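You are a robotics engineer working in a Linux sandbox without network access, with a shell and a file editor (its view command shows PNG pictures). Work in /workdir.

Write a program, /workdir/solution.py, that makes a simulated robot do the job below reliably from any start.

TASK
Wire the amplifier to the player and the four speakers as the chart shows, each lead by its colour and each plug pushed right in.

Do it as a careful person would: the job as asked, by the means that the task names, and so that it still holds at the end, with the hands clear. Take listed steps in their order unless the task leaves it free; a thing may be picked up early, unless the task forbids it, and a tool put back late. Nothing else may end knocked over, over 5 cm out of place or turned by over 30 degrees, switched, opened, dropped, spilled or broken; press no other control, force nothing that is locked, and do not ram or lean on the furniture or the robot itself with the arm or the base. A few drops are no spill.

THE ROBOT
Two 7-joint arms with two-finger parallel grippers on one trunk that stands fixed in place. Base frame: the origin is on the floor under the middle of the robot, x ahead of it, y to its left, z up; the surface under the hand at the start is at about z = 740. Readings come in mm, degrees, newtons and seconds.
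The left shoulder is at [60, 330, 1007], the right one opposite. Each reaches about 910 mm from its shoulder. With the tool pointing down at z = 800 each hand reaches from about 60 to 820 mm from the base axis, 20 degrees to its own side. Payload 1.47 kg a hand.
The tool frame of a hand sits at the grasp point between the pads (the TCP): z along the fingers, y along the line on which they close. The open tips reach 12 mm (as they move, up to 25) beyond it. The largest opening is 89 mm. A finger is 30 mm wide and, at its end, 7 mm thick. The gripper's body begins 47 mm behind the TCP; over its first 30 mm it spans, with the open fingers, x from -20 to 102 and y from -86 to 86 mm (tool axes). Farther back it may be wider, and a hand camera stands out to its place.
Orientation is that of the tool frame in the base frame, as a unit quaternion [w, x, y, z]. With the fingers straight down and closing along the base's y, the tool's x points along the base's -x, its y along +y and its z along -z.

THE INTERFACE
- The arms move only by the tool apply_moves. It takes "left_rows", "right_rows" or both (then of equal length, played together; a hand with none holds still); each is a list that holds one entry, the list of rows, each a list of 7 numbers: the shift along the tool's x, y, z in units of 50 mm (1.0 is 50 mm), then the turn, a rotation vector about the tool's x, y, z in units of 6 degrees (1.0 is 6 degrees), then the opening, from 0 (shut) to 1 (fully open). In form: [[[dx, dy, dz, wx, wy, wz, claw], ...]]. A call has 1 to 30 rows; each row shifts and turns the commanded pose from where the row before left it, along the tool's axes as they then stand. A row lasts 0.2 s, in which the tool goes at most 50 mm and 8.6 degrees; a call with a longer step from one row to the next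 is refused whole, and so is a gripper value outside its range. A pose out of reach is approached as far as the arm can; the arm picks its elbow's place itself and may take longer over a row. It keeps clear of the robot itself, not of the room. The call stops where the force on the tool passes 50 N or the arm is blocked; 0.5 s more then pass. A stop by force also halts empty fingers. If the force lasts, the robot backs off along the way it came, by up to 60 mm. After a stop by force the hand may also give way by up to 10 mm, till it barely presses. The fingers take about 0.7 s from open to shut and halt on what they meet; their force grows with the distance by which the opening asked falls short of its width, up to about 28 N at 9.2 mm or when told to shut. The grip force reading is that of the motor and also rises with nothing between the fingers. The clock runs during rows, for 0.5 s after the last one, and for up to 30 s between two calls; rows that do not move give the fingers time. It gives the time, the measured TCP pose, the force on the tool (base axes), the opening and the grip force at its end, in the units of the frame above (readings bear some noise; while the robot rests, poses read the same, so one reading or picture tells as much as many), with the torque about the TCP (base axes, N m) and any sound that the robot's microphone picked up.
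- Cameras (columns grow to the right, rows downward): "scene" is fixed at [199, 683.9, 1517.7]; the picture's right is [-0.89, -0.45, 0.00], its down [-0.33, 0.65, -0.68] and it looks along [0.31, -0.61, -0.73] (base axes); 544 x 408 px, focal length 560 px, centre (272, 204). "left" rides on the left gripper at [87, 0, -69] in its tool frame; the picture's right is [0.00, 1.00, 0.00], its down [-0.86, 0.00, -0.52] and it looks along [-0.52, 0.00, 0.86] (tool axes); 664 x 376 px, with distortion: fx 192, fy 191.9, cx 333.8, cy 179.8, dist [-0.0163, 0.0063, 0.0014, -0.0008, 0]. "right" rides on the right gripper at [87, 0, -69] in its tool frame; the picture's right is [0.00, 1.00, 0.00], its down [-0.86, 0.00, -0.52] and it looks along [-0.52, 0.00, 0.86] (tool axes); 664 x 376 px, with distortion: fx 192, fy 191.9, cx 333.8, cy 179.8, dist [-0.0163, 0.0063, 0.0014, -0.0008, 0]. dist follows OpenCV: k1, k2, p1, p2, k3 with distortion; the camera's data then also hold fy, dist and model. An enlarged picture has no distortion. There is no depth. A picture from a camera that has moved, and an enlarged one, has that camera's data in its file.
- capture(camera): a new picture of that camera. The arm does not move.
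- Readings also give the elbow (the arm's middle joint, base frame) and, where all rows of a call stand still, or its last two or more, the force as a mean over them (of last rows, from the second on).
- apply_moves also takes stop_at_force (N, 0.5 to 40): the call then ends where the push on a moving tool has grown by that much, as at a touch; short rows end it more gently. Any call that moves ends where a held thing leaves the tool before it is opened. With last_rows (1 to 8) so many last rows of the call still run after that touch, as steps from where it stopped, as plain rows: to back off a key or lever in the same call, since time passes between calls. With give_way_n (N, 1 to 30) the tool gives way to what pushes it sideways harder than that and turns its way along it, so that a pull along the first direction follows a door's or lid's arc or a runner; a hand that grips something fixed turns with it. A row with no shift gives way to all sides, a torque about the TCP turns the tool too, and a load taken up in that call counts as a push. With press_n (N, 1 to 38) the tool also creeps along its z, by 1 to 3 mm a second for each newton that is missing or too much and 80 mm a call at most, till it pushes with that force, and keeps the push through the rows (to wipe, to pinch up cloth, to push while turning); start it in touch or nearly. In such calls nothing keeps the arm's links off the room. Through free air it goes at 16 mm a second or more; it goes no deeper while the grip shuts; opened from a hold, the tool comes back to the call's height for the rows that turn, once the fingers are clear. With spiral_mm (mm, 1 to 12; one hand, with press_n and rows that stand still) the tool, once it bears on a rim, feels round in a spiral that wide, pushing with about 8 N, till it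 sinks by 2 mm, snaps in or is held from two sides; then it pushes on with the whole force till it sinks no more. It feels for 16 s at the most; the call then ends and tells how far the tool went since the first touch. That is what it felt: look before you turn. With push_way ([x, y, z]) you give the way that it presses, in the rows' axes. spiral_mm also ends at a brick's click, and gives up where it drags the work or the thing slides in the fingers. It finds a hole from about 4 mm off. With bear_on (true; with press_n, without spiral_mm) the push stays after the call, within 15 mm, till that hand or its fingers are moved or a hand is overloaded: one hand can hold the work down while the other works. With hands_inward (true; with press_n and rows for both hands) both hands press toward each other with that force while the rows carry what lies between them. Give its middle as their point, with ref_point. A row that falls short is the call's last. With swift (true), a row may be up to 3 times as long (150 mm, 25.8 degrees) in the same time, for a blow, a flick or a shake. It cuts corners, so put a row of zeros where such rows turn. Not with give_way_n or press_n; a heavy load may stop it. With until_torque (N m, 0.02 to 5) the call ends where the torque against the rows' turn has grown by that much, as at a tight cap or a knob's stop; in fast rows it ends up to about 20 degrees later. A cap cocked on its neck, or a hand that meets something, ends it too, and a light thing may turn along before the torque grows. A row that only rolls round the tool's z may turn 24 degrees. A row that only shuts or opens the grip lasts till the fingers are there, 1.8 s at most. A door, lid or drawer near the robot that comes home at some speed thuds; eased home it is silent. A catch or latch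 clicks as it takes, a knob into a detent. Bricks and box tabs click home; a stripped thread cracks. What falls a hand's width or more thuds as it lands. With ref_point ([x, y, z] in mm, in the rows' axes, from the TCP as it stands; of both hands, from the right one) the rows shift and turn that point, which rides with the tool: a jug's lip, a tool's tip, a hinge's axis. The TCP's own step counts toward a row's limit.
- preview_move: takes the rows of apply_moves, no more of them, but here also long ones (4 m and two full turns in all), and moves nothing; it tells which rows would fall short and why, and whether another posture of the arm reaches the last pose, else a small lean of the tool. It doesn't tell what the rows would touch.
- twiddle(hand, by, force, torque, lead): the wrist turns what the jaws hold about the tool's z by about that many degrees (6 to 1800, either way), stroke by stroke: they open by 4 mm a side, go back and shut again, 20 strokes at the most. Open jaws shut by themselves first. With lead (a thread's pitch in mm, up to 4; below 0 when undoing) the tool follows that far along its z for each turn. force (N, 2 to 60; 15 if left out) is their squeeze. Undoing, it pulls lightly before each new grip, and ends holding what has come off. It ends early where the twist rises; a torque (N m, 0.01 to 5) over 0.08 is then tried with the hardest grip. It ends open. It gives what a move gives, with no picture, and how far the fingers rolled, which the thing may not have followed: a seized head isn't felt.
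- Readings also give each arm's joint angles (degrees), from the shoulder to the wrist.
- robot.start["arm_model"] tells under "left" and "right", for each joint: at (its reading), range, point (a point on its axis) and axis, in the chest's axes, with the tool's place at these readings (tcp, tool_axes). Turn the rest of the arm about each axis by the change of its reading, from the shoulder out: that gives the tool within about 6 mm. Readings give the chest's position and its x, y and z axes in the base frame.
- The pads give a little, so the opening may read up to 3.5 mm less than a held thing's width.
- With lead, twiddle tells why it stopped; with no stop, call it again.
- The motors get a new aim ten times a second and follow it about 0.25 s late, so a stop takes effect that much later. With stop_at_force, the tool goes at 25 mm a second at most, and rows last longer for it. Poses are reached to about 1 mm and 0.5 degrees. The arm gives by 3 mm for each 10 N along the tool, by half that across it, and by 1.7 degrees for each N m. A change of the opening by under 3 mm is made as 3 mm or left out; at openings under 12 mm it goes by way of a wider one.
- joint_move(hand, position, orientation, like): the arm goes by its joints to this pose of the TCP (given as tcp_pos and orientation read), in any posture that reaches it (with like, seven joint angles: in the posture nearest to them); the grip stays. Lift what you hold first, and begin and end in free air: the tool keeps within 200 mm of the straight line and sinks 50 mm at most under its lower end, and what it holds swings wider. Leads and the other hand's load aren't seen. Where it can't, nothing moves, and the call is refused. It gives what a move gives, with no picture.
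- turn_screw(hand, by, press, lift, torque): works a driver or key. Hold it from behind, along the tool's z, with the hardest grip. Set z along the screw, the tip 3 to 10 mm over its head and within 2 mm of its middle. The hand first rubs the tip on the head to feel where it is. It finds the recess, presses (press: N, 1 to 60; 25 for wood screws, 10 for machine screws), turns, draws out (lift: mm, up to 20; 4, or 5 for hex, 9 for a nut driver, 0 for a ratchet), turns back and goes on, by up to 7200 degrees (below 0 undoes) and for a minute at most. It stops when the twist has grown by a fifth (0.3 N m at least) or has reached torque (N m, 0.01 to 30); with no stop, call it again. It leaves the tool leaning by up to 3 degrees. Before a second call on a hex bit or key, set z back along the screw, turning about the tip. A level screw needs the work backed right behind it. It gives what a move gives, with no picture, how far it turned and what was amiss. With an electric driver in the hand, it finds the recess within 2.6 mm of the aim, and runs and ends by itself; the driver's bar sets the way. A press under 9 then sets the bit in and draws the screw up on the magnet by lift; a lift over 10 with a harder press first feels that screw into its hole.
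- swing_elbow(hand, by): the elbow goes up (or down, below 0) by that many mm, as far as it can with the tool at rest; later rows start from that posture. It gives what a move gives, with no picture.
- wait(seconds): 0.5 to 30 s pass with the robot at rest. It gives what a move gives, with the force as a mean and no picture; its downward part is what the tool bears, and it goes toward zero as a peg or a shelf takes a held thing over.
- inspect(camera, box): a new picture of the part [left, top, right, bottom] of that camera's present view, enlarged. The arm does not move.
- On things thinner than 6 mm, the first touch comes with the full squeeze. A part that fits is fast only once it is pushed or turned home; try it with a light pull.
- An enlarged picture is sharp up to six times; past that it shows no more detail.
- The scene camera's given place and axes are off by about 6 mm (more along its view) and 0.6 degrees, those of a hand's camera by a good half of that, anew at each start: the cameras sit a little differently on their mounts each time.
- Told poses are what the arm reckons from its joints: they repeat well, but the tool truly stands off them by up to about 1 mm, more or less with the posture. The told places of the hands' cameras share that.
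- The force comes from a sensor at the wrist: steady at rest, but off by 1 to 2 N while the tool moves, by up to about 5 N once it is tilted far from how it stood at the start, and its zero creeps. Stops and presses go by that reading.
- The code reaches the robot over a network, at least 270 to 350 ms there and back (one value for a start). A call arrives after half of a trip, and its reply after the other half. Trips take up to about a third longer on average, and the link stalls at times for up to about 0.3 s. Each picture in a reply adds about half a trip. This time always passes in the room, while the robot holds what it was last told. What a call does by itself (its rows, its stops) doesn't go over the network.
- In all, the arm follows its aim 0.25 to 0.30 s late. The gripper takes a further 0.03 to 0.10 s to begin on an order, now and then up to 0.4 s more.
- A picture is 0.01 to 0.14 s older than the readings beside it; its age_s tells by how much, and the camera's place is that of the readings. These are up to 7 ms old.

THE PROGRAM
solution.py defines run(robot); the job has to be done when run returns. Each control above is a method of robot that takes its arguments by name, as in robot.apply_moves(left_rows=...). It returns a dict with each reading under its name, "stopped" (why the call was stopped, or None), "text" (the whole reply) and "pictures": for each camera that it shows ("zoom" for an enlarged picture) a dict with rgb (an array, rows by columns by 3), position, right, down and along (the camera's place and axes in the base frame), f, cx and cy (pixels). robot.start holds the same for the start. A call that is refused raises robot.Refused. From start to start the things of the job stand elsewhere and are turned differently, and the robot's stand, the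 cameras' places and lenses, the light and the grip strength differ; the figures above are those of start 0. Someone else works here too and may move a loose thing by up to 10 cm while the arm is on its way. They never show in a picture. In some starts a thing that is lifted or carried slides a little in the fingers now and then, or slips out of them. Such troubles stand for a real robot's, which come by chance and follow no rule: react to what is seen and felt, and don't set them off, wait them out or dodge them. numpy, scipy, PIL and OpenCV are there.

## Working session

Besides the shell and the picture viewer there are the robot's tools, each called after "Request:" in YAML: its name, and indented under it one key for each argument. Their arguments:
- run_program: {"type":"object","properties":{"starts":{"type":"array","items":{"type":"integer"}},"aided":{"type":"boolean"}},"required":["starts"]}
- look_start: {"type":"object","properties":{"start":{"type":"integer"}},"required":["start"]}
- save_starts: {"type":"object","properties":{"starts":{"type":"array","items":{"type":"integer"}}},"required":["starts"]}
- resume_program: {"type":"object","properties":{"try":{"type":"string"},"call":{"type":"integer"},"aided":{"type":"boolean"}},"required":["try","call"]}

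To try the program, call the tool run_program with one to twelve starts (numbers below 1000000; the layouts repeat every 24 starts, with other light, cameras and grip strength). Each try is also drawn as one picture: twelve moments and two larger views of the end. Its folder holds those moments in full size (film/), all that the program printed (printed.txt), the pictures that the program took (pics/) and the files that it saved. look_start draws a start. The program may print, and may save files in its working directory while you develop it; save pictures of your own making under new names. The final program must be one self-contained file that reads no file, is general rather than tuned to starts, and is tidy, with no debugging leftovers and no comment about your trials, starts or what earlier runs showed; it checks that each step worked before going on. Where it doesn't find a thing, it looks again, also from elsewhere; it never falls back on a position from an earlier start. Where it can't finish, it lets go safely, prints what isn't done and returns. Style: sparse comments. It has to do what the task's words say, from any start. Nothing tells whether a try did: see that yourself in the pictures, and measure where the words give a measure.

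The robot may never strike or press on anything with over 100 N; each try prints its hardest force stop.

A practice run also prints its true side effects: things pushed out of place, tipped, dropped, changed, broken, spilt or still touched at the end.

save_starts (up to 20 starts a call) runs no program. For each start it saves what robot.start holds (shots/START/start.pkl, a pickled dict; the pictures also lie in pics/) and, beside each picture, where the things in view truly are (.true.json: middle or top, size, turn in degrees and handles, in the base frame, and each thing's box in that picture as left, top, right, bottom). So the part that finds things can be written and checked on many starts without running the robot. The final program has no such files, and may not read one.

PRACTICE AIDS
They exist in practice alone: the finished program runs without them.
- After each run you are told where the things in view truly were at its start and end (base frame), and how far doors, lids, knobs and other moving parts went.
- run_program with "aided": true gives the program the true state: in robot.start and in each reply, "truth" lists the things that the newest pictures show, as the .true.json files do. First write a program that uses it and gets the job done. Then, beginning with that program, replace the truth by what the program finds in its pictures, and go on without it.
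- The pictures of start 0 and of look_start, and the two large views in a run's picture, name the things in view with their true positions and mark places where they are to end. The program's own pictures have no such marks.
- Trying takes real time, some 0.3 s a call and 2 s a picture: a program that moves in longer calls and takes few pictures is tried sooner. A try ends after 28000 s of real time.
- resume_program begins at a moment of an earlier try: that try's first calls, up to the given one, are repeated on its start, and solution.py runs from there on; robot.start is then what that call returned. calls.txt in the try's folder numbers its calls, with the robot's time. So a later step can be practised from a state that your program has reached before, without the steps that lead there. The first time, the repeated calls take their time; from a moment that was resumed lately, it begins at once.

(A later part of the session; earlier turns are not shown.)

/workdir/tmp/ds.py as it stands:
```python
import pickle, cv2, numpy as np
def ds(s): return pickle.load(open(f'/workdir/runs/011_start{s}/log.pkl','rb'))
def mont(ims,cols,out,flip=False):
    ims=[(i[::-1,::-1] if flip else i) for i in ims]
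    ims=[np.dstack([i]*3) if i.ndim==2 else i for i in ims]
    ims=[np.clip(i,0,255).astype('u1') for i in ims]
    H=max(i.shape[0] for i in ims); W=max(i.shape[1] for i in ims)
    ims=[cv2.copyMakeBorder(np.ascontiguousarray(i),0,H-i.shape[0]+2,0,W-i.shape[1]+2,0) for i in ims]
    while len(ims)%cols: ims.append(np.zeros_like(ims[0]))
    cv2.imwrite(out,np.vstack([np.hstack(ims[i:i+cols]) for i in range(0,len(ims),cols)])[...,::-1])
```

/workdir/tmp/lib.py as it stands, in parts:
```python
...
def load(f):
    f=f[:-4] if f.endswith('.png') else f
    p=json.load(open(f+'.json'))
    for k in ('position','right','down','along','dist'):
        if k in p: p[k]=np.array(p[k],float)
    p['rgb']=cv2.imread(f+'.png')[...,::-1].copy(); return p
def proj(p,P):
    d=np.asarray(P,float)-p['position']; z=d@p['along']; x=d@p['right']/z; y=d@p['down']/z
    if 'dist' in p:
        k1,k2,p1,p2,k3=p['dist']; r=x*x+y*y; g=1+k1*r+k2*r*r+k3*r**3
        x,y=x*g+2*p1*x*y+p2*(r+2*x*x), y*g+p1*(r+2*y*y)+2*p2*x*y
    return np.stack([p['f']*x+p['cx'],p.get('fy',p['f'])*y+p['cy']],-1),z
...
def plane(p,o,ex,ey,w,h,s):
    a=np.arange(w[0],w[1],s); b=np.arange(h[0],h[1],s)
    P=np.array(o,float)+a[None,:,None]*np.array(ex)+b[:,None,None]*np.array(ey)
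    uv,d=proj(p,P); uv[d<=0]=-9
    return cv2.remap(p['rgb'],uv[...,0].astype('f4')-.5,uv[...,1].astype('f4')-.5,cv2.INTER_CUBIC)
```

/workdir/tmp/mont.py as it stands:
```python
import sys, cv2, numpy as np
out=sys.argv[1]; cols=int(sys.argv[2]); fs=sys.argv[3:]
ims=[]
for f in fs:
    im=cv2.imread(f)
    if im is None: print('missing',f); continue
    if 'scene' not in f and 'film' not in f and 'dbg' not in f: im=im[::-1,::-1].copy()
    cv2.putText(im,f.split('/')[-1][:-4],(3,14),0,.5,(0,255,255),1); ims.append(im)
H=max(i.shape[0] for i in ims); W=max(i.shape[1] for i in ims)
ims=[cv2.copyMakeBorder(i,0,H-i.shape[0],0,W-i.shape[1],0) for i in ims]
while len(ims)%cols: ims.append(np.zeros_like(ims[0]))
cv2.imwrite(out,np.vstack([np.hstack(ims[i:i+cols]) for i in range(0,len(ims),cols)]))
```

View /workdir/tmp/m0.png

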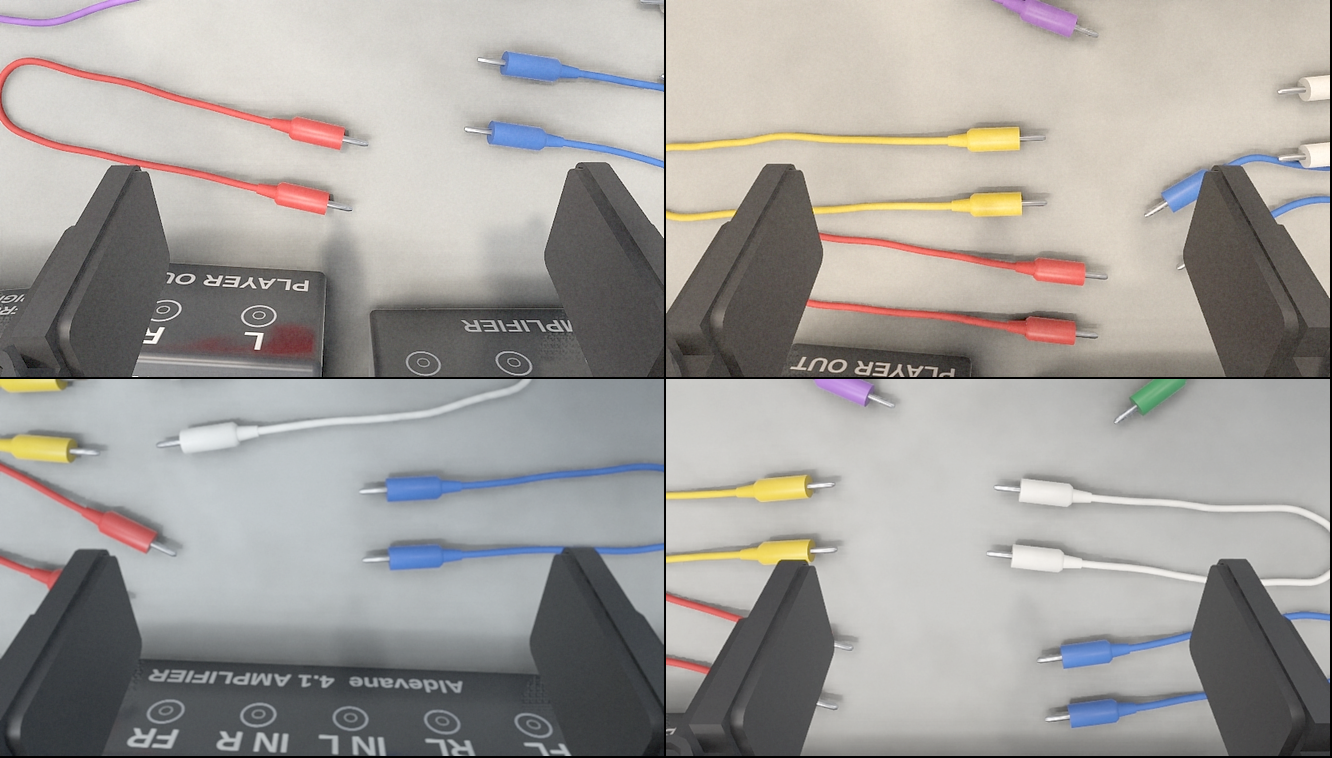

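```bash
cd /workdir; cat > tmp/calfit.py <<'E'
import sys; sys.path.insert(0,'tmp')
from ds import *
from scipy.ndimage import map_coordinates
from scipy.optimize import least_squares
from scipy.spatial.transform import Rotation as Rot
P=[]
for s in range(12):
    l,t=ds(s)
    for h in ('left','right'):
        p=l['cal_'+h]; R=p['R']
        P.append(dict(s=s,h=h,g=cv2.GaussianBlur(p['rgb'].mean(2).astype('f4'),(0,0),.8),o=R.T@(p['position']-p['tcp']),A=R.T@np.stack([p['right'],p['down'],p['along']],1),f=p['f'],c=np.array([p['cx'],p['cy']]),w=p['width']))
def pr(p,X,c=np.zeros(6)):
    A=p['A']@Rot.from_rotvec(np.radians(c[3:])).as_matrix()
    d=(X-p['o']-c[:3])@A; return d[...,:2]/d[...,2:]*p['f']+p['c']
def samp(g,uv): return map_coordinates(g,[uv[...,1]-.5,uv[...,0]-.5],order=1,mode='nearest')
if __name__=='__main__':
    p=P[1]
    def back(uv,y,c):
        d=p['A']@np.r_[(np.array(uv)-p['c'])/p['f'],1]; o=p['o']+c; return o+d*(y-o[1])/d[1]
    c=np.array([0,-5.7,0])
    for uv,y in [((113,167),-51.4),((81,228),-51.4),((138,167),-45.4),((141,175),-44.4),((168,248),-44.4),((169,262),-44.4),((582,163),45.4),((606,164),51.4),((637,222),51.4),((576,172),44.4),((548,246),44.4),((545,260),44.4),((556,308),44.4)]:
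        print(uv,np.round(back(uv,y,c),1))
    im=ds(0)[0]['cal_right']['rgb'][150:330,520:664]; im=(255*(im/255.)**.5)
    im2=ds(5)[0]['cal_left']['rgb'][165:345,500:644]; im2=(255*(im2/255.)**.5)
    mont([cv2.resize(i,None,fx=4,fy=4,interpolation=cv2.INTER_CUBIC) for i in (im,im2)],2,'tmp/m0.png')
E
python tmp/calfit.py
```

```text
(113, 167) [ 17.9 -51.4   9.2]
(81, 228) [ 17.2 -51.4  -6.1]
(138, 167) [ 19.6 -45.4   7.3]
(141, 175) [ 18.9 -44.4   5.7]
(168, 248) [ -5.8 -44.4   9.2]
(169, 262) [ -9.1 -44.4   8. ]
(582, 163) [15.4 45.4 13.3]
(606, 164) [14.1 51.4 14.5]
(637, 222) [11.9 51.4  0.2]
(576, 172) [13.4 44.4 12.7]
(548, 246) [-11.3  44.4  14.4]
(545, 260) [-15.7  44.4  13.8]
(556, 308) [-20.1  44.4   4. ]
```

View /workdir/tmp/m0.png

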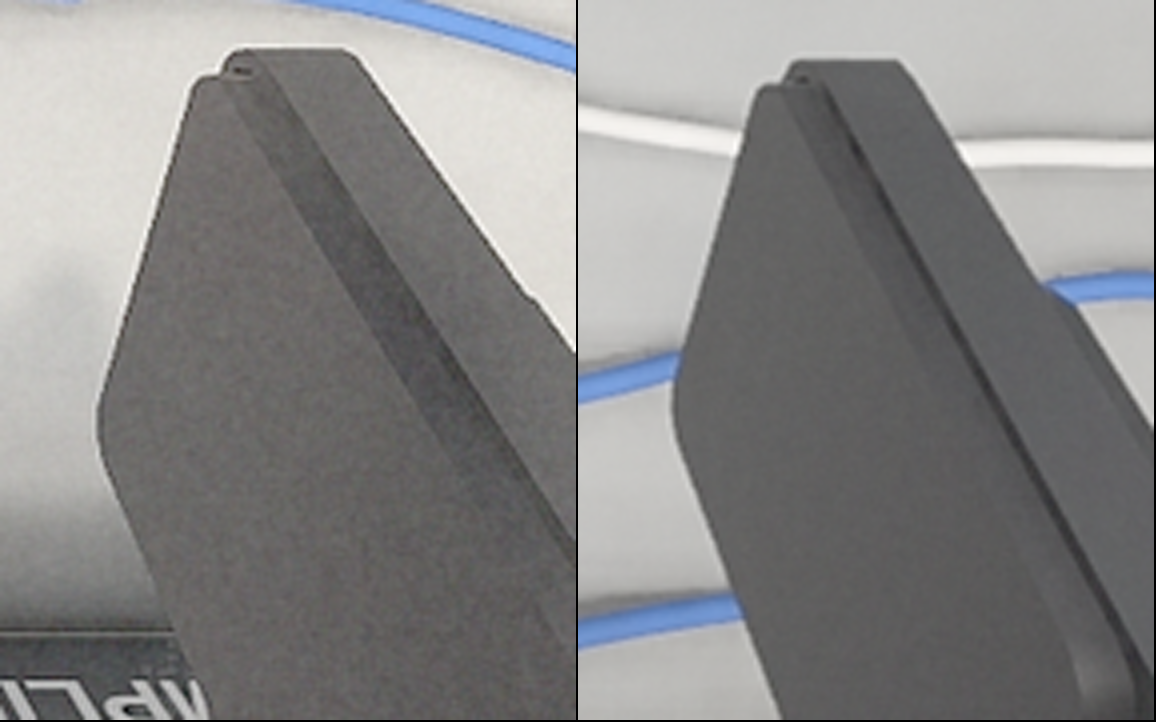

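```bash
cd /workdir; cat > tmp/calfit2.py <<'E'
from calfit import *
def model(G,w=88.8):
    z1,z2,x3,x4=G; h=w/2; X=[];N=[]
    t=np.linspace(0,1,10)[:,None]
    for s in (1,-1):
        for a,b,n in (((15,h+3,z1),(15,h+6,z1),(.5,0,1)),((-9,h,z2),(10,h,z2),(0,-1,.3)),((x3,h,1),(x3,h,8),(0,-1,0)),((x4,h+7,-3),(x4,h+7,9),(0,1,0))):
            X.append((np.array(a)*(1-t)+np.array(b)*t)*[1,s,1]); N.append(np.tile(np.array(n)*[1,s,1],(10,1)))
    return np.vstack(X),np.vstack(N)
def normals(p,X,N,c):
    uv=pr(p,X,c); T=uv.reshape(-1,10,2); T=T[:,-1]-T[:,0]; n=np.repeat(np.stack([T[:,1],-T[:,0]],1),10,0); n/=np.linalg.norm(n,axis=1)[:,None]
    return uv,n*np.sign(((pr(p,X+N,c)-uv)*n).sum(1))[:,None]
G=np.array([12,11,-15,15.]); C=np.zeros((24,6))
X,N=model(G)
a=np.arange(-10,10.1,1); D=np.stack(np.meshgrid(a,a,a),-1).reshape(-1,3)
for i,p in enumerate(P):
    uv,n=normals(p,X,N,np.zeros(6)); U=pr(p,X[None]-D[:,None])
    sc=np.clip(samp(p['g'],U+5*n)-samp(p['g'],U-5*n),-30,60).mean(1); C[i,:3]=D[sc.argmax()]
for it in range(4):
    obs=[]
    for i,p in enumerate(P):
        X,N=model(G,p['w']); uv,n=normals(p,X,N,C[i]); t=np.arange(-7,7.01,.25)
        pf=samp(p['g'],uv[:,None]+t[None,:,None]*n[:,None]); d=pf[:,4:]-pf[:,:-4]; k=d.argmax(1)
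        obs.append((uv+t[2:-2][k][:,None]*n,n,d.max(1)>10))
    def res(v):
        G=v[:4]; C=v[4:].reshape(24,6); r=[]
        for p,c,(e,n,ok) in zip(P,C,obs):
            X,N=model(G,p['w']); r.append(((pr(p,X,c)-e)*n).sum(1)*ok/.5); r.append(c/[3,3,3,.3,.3,.3])
        return np.concatenate(r)
    o=least_squares(res,np.r_[G,C.ravel()],loss='soft_l1',max_nfev=12); G=o.x[:4]; C=o.x[4:].reshape(24,6)
    print(np.round(G,2),np.median(abs(o.fun))*.5)
print(np.round(C,2)); print(C.mean(0).round(2),C.std(0).round(2))
np.save('tmp/C.npy',C)
E
time python tmp/calfit2.py
```

```text
[ 11.34  11.73 -14.89  15.57] 0.15732718797390371
[ 10.65  10.91 -14.76  15.71] 0.11481689640274795
[  9.3    9.83 -14.99  15.46] 0.1208787316359394
[  9.63   9.85 -14.68  15.73] 0.11911782609247576
[[-5.43 -2.07  2.14  0.14  0.22  0.69]
 [-1.38 -3.16 -3.26  0.31 -0.32  0.38]
 [ 3.53  1.05 -7.05  0.02 -0.01 -0.35]
 [ 1.17  0.64  1.92  0.13  0.11  0.18]
 [-1.22  2.95  0.8   0.26 -0.15 -0.3 ]
 [ 1.58 -0.88 -6.89  0.36 -0.22 -0.07]
 [-4.75  1.36  0.15  0.29 -0.17  0.14]
 [ 0.99  0.51  0.22  0.21 -0.33 -0.02]
 [-0.23  1.96  1.9  -0.17  0.16 -0.15]
 [-4.45  0.79  3.02  0.01 -0.17  0.14]
 [ 5.42 -3.49 -6.56  0.09  0.33  0.11]
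 [-2.44 -3.42  1.23 -0.03  0.07 -0.13]
 [ 1.34 -0.98  0.43  0.6  -0.05 -0.23]
 [ 1.54  0.62 -3.8   0.12 -0.04 -0.02]
 [-1.01  2.51 -5.97  0.39  0.25 -0.32]
 [ 4.67  3.79 -6.89  0.04 -0.25 -0.  ]
 [-0.83  0.26  2.04  0.34  0.12  0.1 ]
 [-0.8   2.94  1.15 -0.26 -0.24 -0.13]
 [ 4.28  2.85  0.97  0.27  0.08 -0.16]
 [-0.71  4.23  7.54  0.    0.14  0.58]
 [-0.76 -0.03  0.92  0.44  0.42 -0.18]
 [ 0.24 -1.41  1.82  0.49 -0.34 -0.25]
 [-4.94 -2.1   1.38  0.26  0.12 -0.26]
 [ 1.36 -1.49 -4.39  0.03 -0.37 -0.18]]
[-0.12  0.31 -0.72  0.18 -0.03 -0.02] [2.9  2.22 3.81 0.2  0.22 0.27]
real	0m19.504s
user	0m22.689s
sys	0m0.281s
```

```bash
cd /workdir; cat > tmp/col.py <<'E'
import sys; sys.path.insert(0,'tmp')
from ds import *
from scipy.spatial.transform import Rotation as Rot
from lib import plane, proj
C=np.load('tmp/C.npy')
def fix(p,c):
    p=dict(p); A=np.stack([p['right'],p['down'],p['along']],1)@Rot.from_rotvec(np.radians(c[3:])).as_matrix()
    p['right'],p['down'],p['along']=A.T; p['position']=p['position']+p['R']@c[:3]; return p
if __name__=='__main__':
  rows={}; ims=[]
  for s in range(12):
    l,T=ds(s)
    for j,h in enumerate(('left','right')):
        p=fix(l['lead_'+h],C[2*s+j]); tab=np.median(p['rgb'][:200].reshape(-1,3),0)
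        for t in T:
            c=np.array(t['centre']); uv,_=proj(p,c)
            if 20<uv[0]<640 and 20<uv[1]<350:
                v=np.median(p['rgb'][int(uv[1])-2:int(uv[1])+3,int(uv[0])-2:int(uv[0])+3].reshape(-1,3),0)
                rows.setdefault(t['name'].split()[0],[]).append(v/tab)
        n=p['rgb'][:260]/tab; m=(n[...,2]>1.7*n[...,1])&(n[...,0]>1.3*n[...,1])&(n[...,2]>.5)
        if m.sum()>100: rows.setdefault('purple',[]).append(np.median(n[m],0))
    p=fix(l['hover0'],C[2*s]); c=p['tcp']; d=-p['R'][:,0]; e=np.cross([0,0,1],d)
    im=plane(p,[c[0],c[1],746],-e,-d,(-20,20),(-45,60),.2); ims.append(im)
  for k,v in rows.items():
    v=np.array(v); print(k,len(v),np.median(v,0).round(2),np.percentile(v,5,0).round(2),np.percentile(v,95,0).round(2))
    ch=np.stack([(v[:,0]-v[:,1])/2**.5,(v[:,0]+v[:,1]-2*v[:,2])/6**.5],1); hue=np.degrees(np.arctan2(ch[:,1],ch[:,0])); sat=np.hypot(*ch.T)/v.mean(1)
    print('   hue',np.percentile(hue,[5,50,95]).round(),'sat',np.percentile(sat,[5,50,95]).round(2))
  mont(ims,6,'tmp/m0.png')
E
python tmp/col.py
```

```text
white 47 [1.42 1.42 1.42] [1.32 1.31 1.29] [1.56 1.54 1.53]
   hue [-126.   47.  105.] sat [0.   0.02 0.03]
red 48 [1.27 0.45 0.45] [1.07 0.32 0.3 ] [1.43 0.57 0.57]
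   hue [30. 30. 31.] sat [0.74 0.93 1.12]
green 37 [0.36 0.93 0.52] [0.28 0.75 0.43] [0.45 1.02 0.6 ]
   hue [164. 166. 168.] sat [0.59 0.66 0.75]
blue 48 [0.38 0.63 1.21] [0.29 0.52 1.03] [0.59 0.81 1.36]
   hue [-108. -107. -106.] sat [0.61 0.82 0.89]
yellow 45 [1.4  1.28 0.49] [1.29 1.08 0.34] [1.61 1.4  0.69]
   hue [77. 80. 86.] sat [0.52 0.68 0.81]
purple 23 [0.95 0.62 1.22] [0.84 0.54 1.08] [1.04 0.66 1.31]
   hue [-58. -57. -56.] sat [0.44 0.46 0.48]
```

View /workdir/tmp/m0.png

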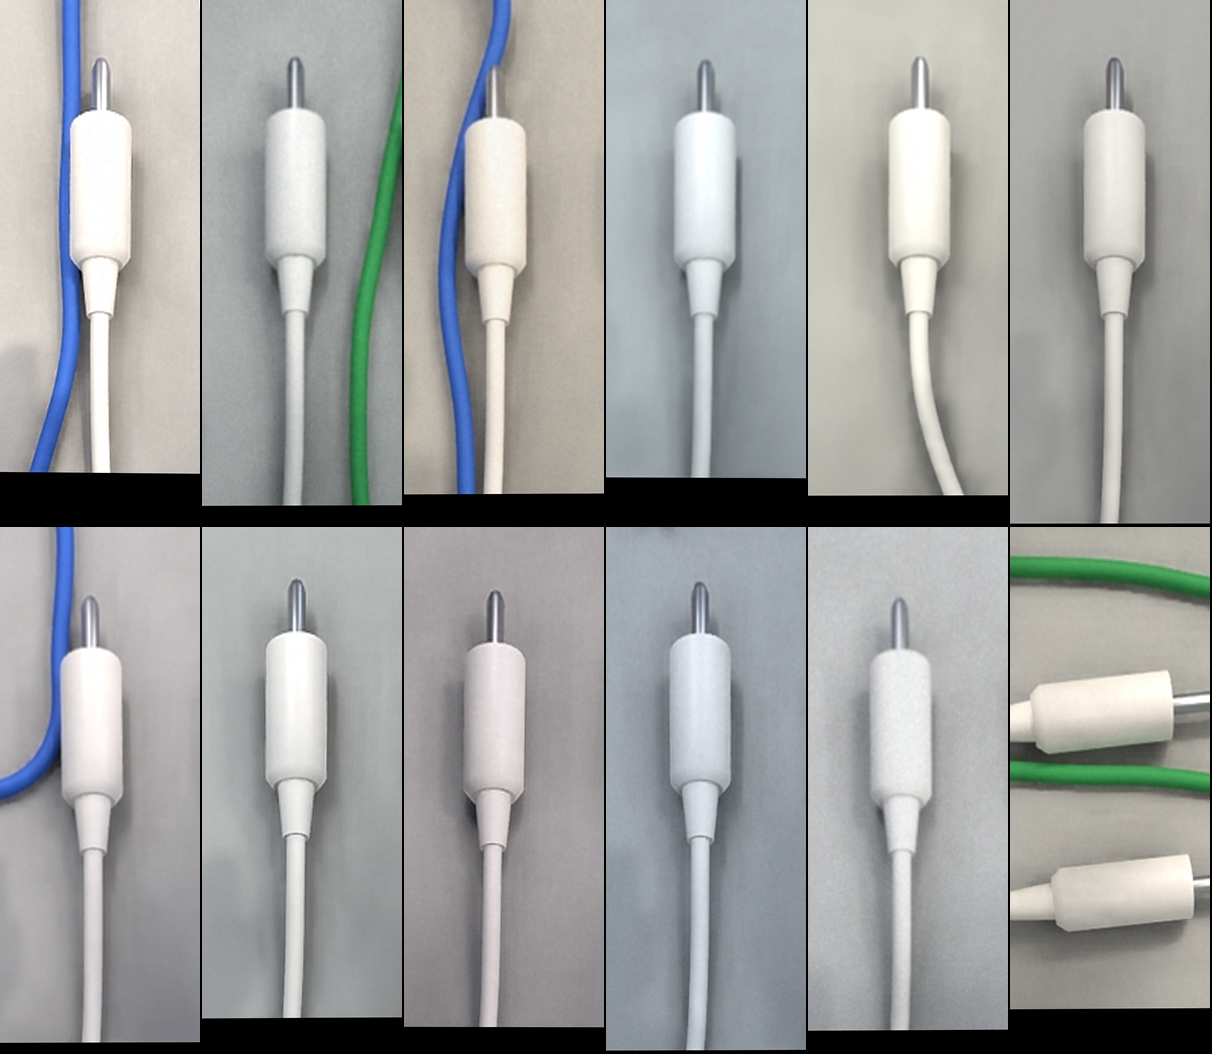

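```bash
cd /workdir; cat > tmp/geo.py <<'E'
from col import *
import json,glob
print(sorted({t['centre'][2] for f in glob.glob('shots/*/pics/*scene*.true.json') for t in json.load(open(f))['things'] if 'jack' in t['name']}))
print([min(t['centre'][2] for t in json.load(open(f))['things'] if 'jack' in t['name']) for f in glob.glob('shots/*/pics/*scene*.true.json')])
s=1; l,T=ds(s)
V={k:fix(l[k],C[2*s+('right' in k)]) for k in l if not k.startswith('hover')}
ims=[]
for k,z,y0 in (('dev_left0',816,330),('dev_right1',816,330),('dev_left1',840,470),('dev_right0',840,-60)):
    im=plane(V[k],[620,y0,z],[0,-1,0],[-1,0,0],(0,440),(0,180),1/3.)
    im=(255*(im/255.)**.6).astype('u1')
    for x in range(450,620,10): cv2.line(im,(0,(620-x)*3),(15 if x%50 else 40,(620-x)*3),(255,255,0))
    ims.append(im)
mont(ims[:2],1,'tmp/m0.png'); mont(ims[2:],1,'tmp/m1.png')
E
python tmp/geo.py
```

```text
[746.0]
[746.0, 746.0, 746.0, 746.0, 746.0, 746.0, 746.0, 746.0, 746.0, 746.0, 746.0, 746.0, 746.0, 746.0, 746.0, 746.0, 746.0, 746.0, 746.0, 746.0, 746.0, 746.0, 746.0, 746.0]
```

View /workdir/tmp/m0.png

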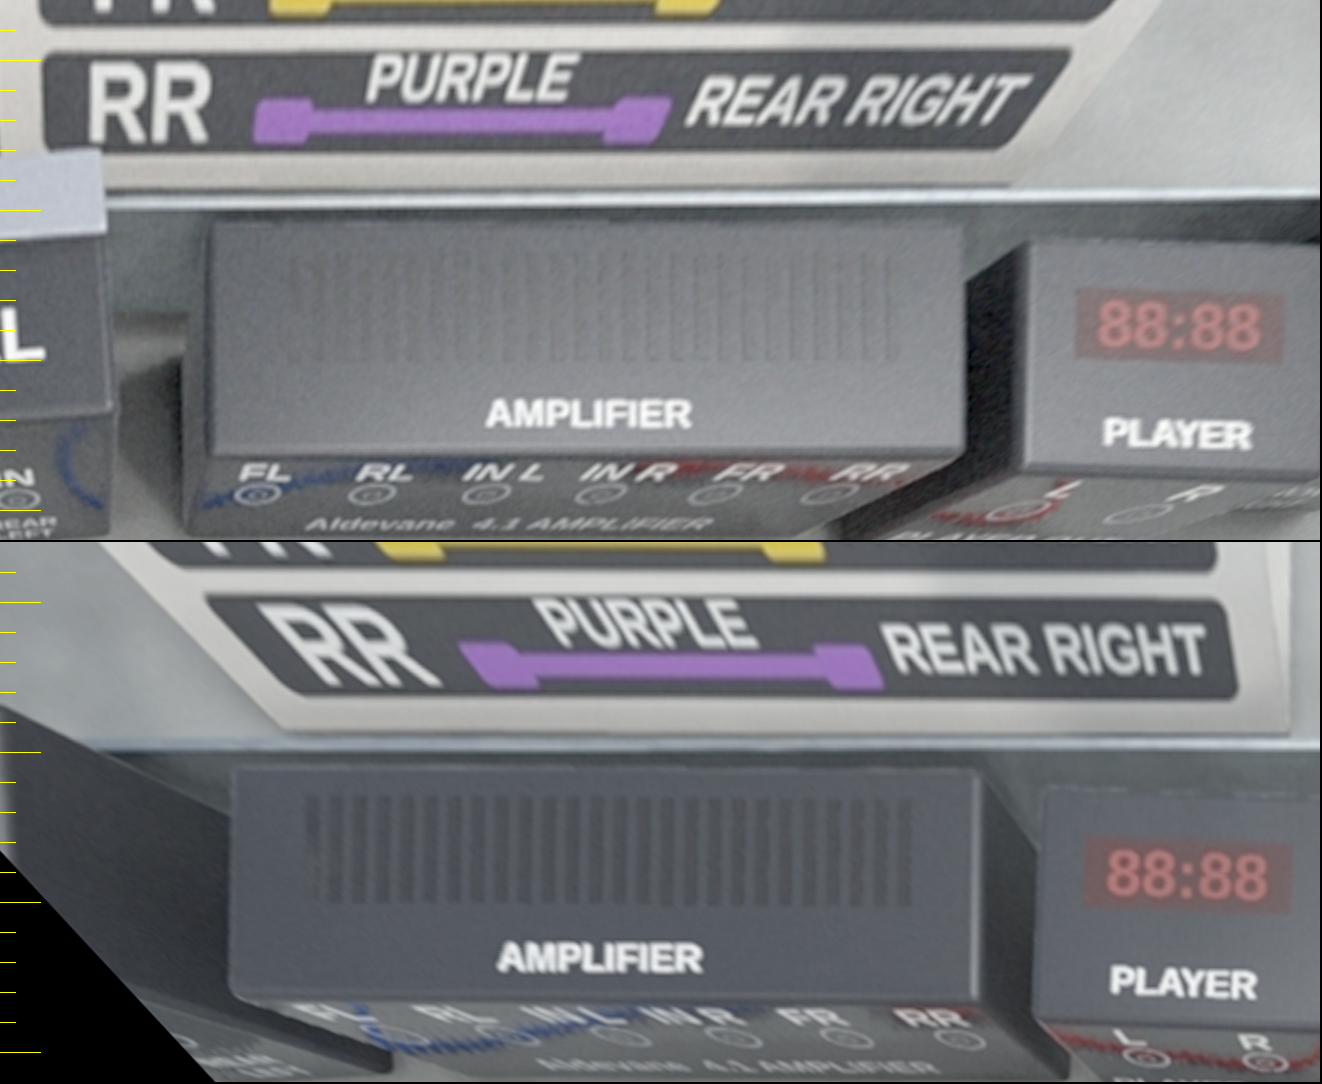

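View /workdir/tmp/m1.png

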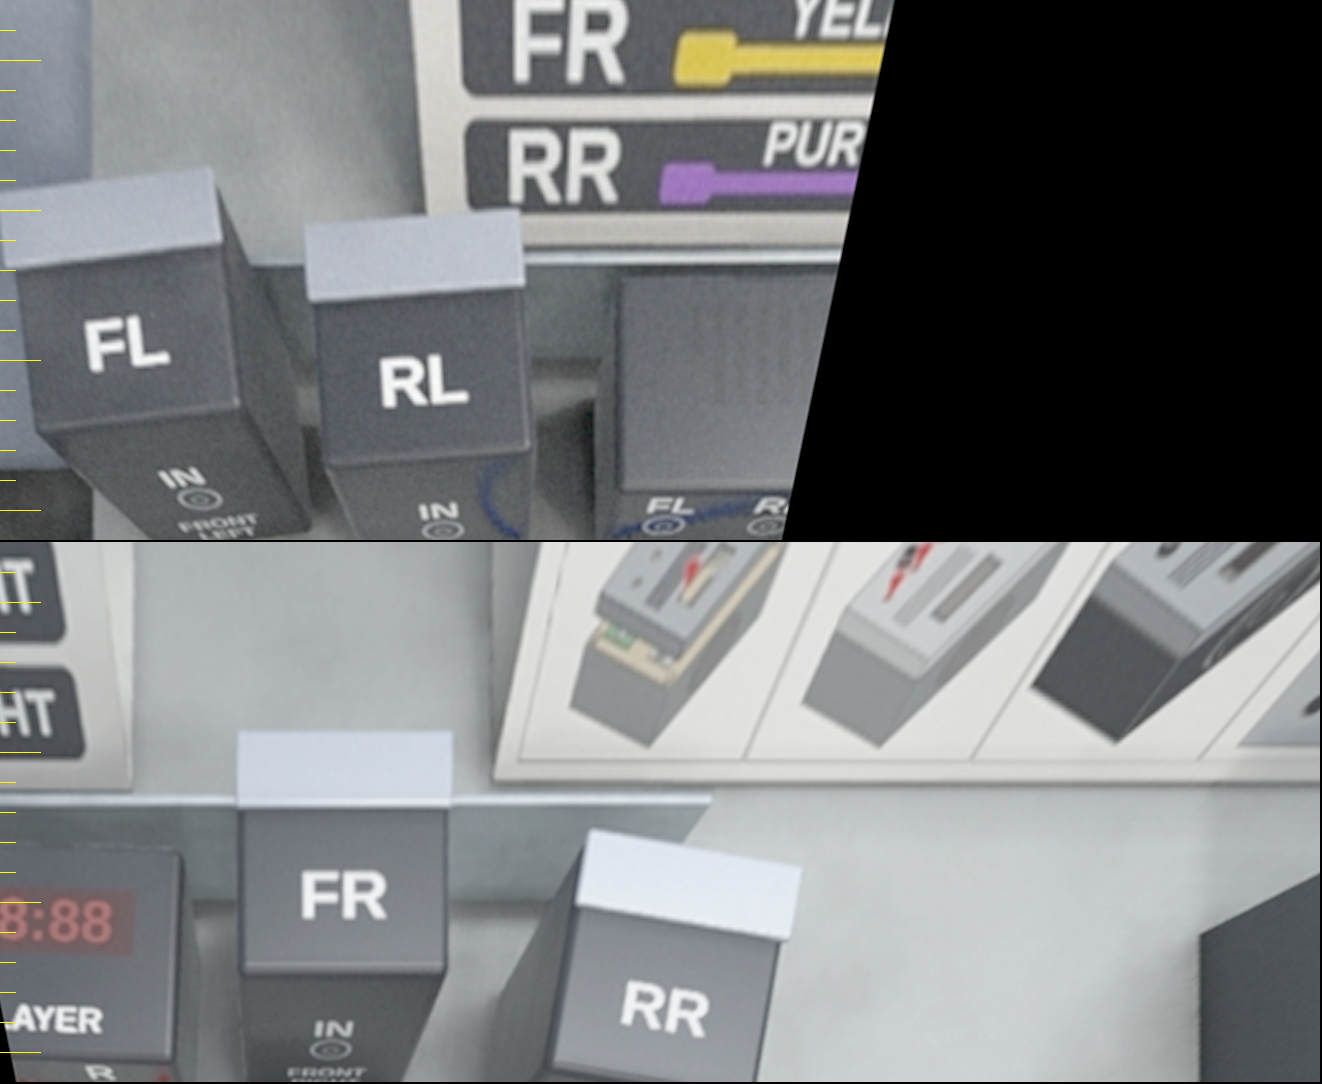

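```bash
cd /workdir; ls runs/007_start0/pics runs/008_start0/pics runs/009_start0/pics | grep png; cat runs/009_start0/printed.txt | cut -c1-220 | tail -32
```

```text
000_left.png
000_right.png
000_scene.png
013_zoom.png
015_zoom.png
018_zoom.png
020_zoom.png
023_zoom.png
024_zoom.png
025_scene.png
027_zoom.png
028_zoom.png
030_zoom.png
036_zoom.png
042_zoom.png
050_zoom.png
053_zoom.png
056_zoom.png
058_zoom.png
061_zoom.png
029_zoom.png
031_zoom.png
035_zoom.png
040_zoom.png
059_zoom.png
063_zoom.png
065_zoom.png
068_zoom.png
070_zoom.png
 -> right [450.  201.3 806.5] [449.7, 201.6, 806.9] [0.2, -0.1, -0.2] 12.0 28.5 34.1 2.8 [  46   48   11   74  -10   59 -121] []
 -> right [453.  201.3 806.5] [453.0, 201.5, 807.1] [-0.1, 0.0, 0.0] 12.0 27.5 36.3 2.7 [  46   48   11   73  -10   59 -121] []
 -> right [455.  201.3 806.5] [455.2, 201.6, 806.9] [-0.1, -0.1, -0.1] 12.0 28.2 38.0 1.9 [  46   49   11   73  -10   60 -121] []
 -> right [457.  201.3 806.5] [457.0, 201.7, 806.5] [-1.7, -0.4, -0.9] 12.0 28.3 40.2 2.1 [  46   49   11   72  -10   60 -122] []
 -> right [459.  201.3 806.5] [457.8, 201.8, 806.5] [-3.4, -1.2, -0.1] 12.0 28.0 41.9 2.0 [  46   49   11   72  -10   60 -122] []
 -> right [461.  201.3 806.5] [458.8, 201.8, 806.6] [-5.1, -2.3, 0.7] 12.0 28.6 43.5 2.0 [  46   50   11   71  -10   60 -122] []
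 -> right [463.  201.3 806.5] [461.2, 201.9, 806.5] [-5.0, -2.4, 0.7] 12.0 28.1 45.7 2.3 [  46   50   11   71  -10   61 -122] []
 -> right [465.  201.3 806.5] [461.7, 201.9, 806.6] [-6.6, -2.7, 1.2] 12.0 27.9 47.4 1.9 [  46   50   11   70  -10   61 -122] []
 -> right [467.  201.3 806.5] [462.5, 202.0, 806.6] [-8.6, -4.5, 2.5] 12.0 27.6 49.1 2.1 [  46   50   11   70  -10   61 -122] []
 -> right [469.  201.3 806.5] [463.3, 201.6, 806.7] [-10.4, -5.4, 3.4] 12.0 27.6 50.8 2.7 [  45   50   12   70  -10   61 -123] []
 -> right [471.  201.3 806.5] [463.8, 201.7, 806.7] [-13.1, -7.6, 4.2] 12.0 27.7 52.5 2.4 [  45   51   12   69   -9   62 -123] []
 -> right [473.  201.3 806.5] [464.5, 201.6, 807.0] [-15.2, -8.2, 4.7] 12.0 27.8 54.1 2.4 [  45   51   12   69   -9   62 -123] []
 -> right [475.  201.3 806.5] [467.9, 201.7, 806.6] [-13.3, -7.3, 4.1] 12.0 28.0 55.8 3.5 [  45   51   12   68  -10   62 -123] ['heard: snap']
 -> right [477.  201.3 806.5] [468.4, 201.7, 806.6] [-15.3, -8.2, 4.9] 12.0 28.4 57.5 2.7 [  45   52   12   68  -10   63 -123] []
 -> right [479.  201.3 806.5] [468.7, 201.8, 806.8] [-19.6, -10.6, 6.5] 12.0 27.6 59.2 2.4 [  45   52   12   67   -9   63 -124] []
 -> right [481.  201.3 806.5] [469.0, 201.7, 806.4] [-20.6, -10.6, 6.7] 12.0 27.9 60.9 3.0 [  45   52   12   67   -9   63 -124] []
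 -> right [483.  201.3 806.5] [469.2, 201.8, 806.3] [-24.3, -14.0, 8.3] 12.0 27.7 62.5 2.5 [  45   53   12   66   -9   64 -124] []
 -> right [485.  201.3 806.5] [469.4, 201.9, 806.3] [-25.6, -13.8, 7.5] 12.0 27.5 64.2 2.4 [  45   53   12   65   -9   64 -124] []
 -> right [487.  201.3 806.5] [470.5, 202.0, 805.8] [-27.0, -14.0, 7.7] 12.0 28.1 65.9 2.7 [  45   53   12   64   -9   65 -124] []
 -> right [489.  201.3 806.5] [470.7, 202.1, 805.8] [-31.0, -17.2, 10.0] 12.0 27.8 67.6 2.4 [  45   54   12   64   -9   65 -124] []
 -> right [470.7 201.3 806.5] [469.9, 201.3, 805.3] [-0.5, 0.5, -3.5] 12.0 28.0 69.7 2.7 [  45   51   12   69  -10   61 -123] []
 -> right [470.7 201.3 806.5] [470.5, 201.5, 806.4] [0.1, -0.1, 0.1] 22.4 0.0 71.6 1.7 [  45   51   11   69  -10   61 -123] []
 -> right [470.7 201.3 860. ] [470.8, 202.0, 859.7] [-0.2, -0.1, -0.6] 22.4 0.0 73.4 0.8 [  45   48   12   65  -10   68 -123] []
 -> right [500.  201.3 890. ] [484.6, 201.4, 874.5] [0.2, 0.1, 0.0] 22.4 0.0 75.4 1.0 [  44   67   15   28   -4   93 -129] ['right hand out of reach, approached as far as the arm can: row 3 (row 3: the arm is stretched; 
 -> right [380.  201.3 950. ] [379.1, 201.1, 949.7] [0.1, 0.0, 0.0] 88.8 0.2 77.8 1.1 [  48   31   16   78   -9   72 -116] []
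```

```bash
cd /workdir; python tmp/mont.py tmp/m0.png 2 runs/009_start0/pics/029_zoom.png runs/009_start0/pics/031_zoom.png runs/009_start0/pics/035_zoom.png runs/009_start0/pics/040_zoom.png runs/009_start0/pics/063_zoom.png runs/009_start0/pics/065_zoom.png; cat runs/009_start0/pics/031_zoom.json; head -8 runs/009_start0/printed.txt | cut -c1-200
```

```text
{"position": [363.7, 201.5, 875.2], "right": [0.0025, 1.0, -0.0031], "down": [0.856, -0.0005, 0.517], "along": [0.517, -0.0041, -0.856], "f": 755.1, "cx": 338.5, "cy": -177.9, "age_s": 0.025} -> right [450.  201.3 806.5] [449.7, 201.6, 806.9] [0.2, -0.1, -0.2] 12.0 28.5 34.1 2.8 [  46   48   11   74  -10   59 -121] []
 -> right [453.  201.3 806.5] [453.0, 201.5, 807.1] [-0.1, 0.0, 0.0] 12.0 27.5 36.3 2.7 [  46   48   11   73  -10   59 -121] []
 -> right [455.  201.3 806.5] [455.2, 201.6, 806.9] [-0.1, -0.1, -0.1] 12.0 28.2 38.0 1.9 [  46   49   11   73  -10   60 -121] []
 -> right [457.  201.3 806.5] [457.0, 201.7, 806.5] [-1.7, -0.4, -0.9] 12.0 28.3 40.2 2.1 [  46   49   11   72  -10   60 -122] []
 -> right [459.  201.3 806.5] [457.8, 201.8, 806.5] [-3.4, -1.2, -0.1] 12.0 28.0 41.9 2.0 [  46   49   11   72  -10   60 -122] []
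 -> right [461.  201.3 806.5] [458.8, 201.8, 806.6] [-5.1, -2.3, 0.7] 12.0 28.6 43.5 2.0 [  46   50   11   71  -10   60 -122] []
 -> right [463.  201.3 806.5] [461.2, 201.9, 806.5] [-5.0, -2.4, 0.7] 12.0 28.1 45.7 2.3 [  46   50   11   71  -10   61 -122] []
 -> right [465.  201.3 806.5] [461.7, 201.9, 806.6] [-6.6, -2.7, 1.2] 12.0 27.9 47.4 1.9 [  46   50   11   70  -10   61 -122] []
```

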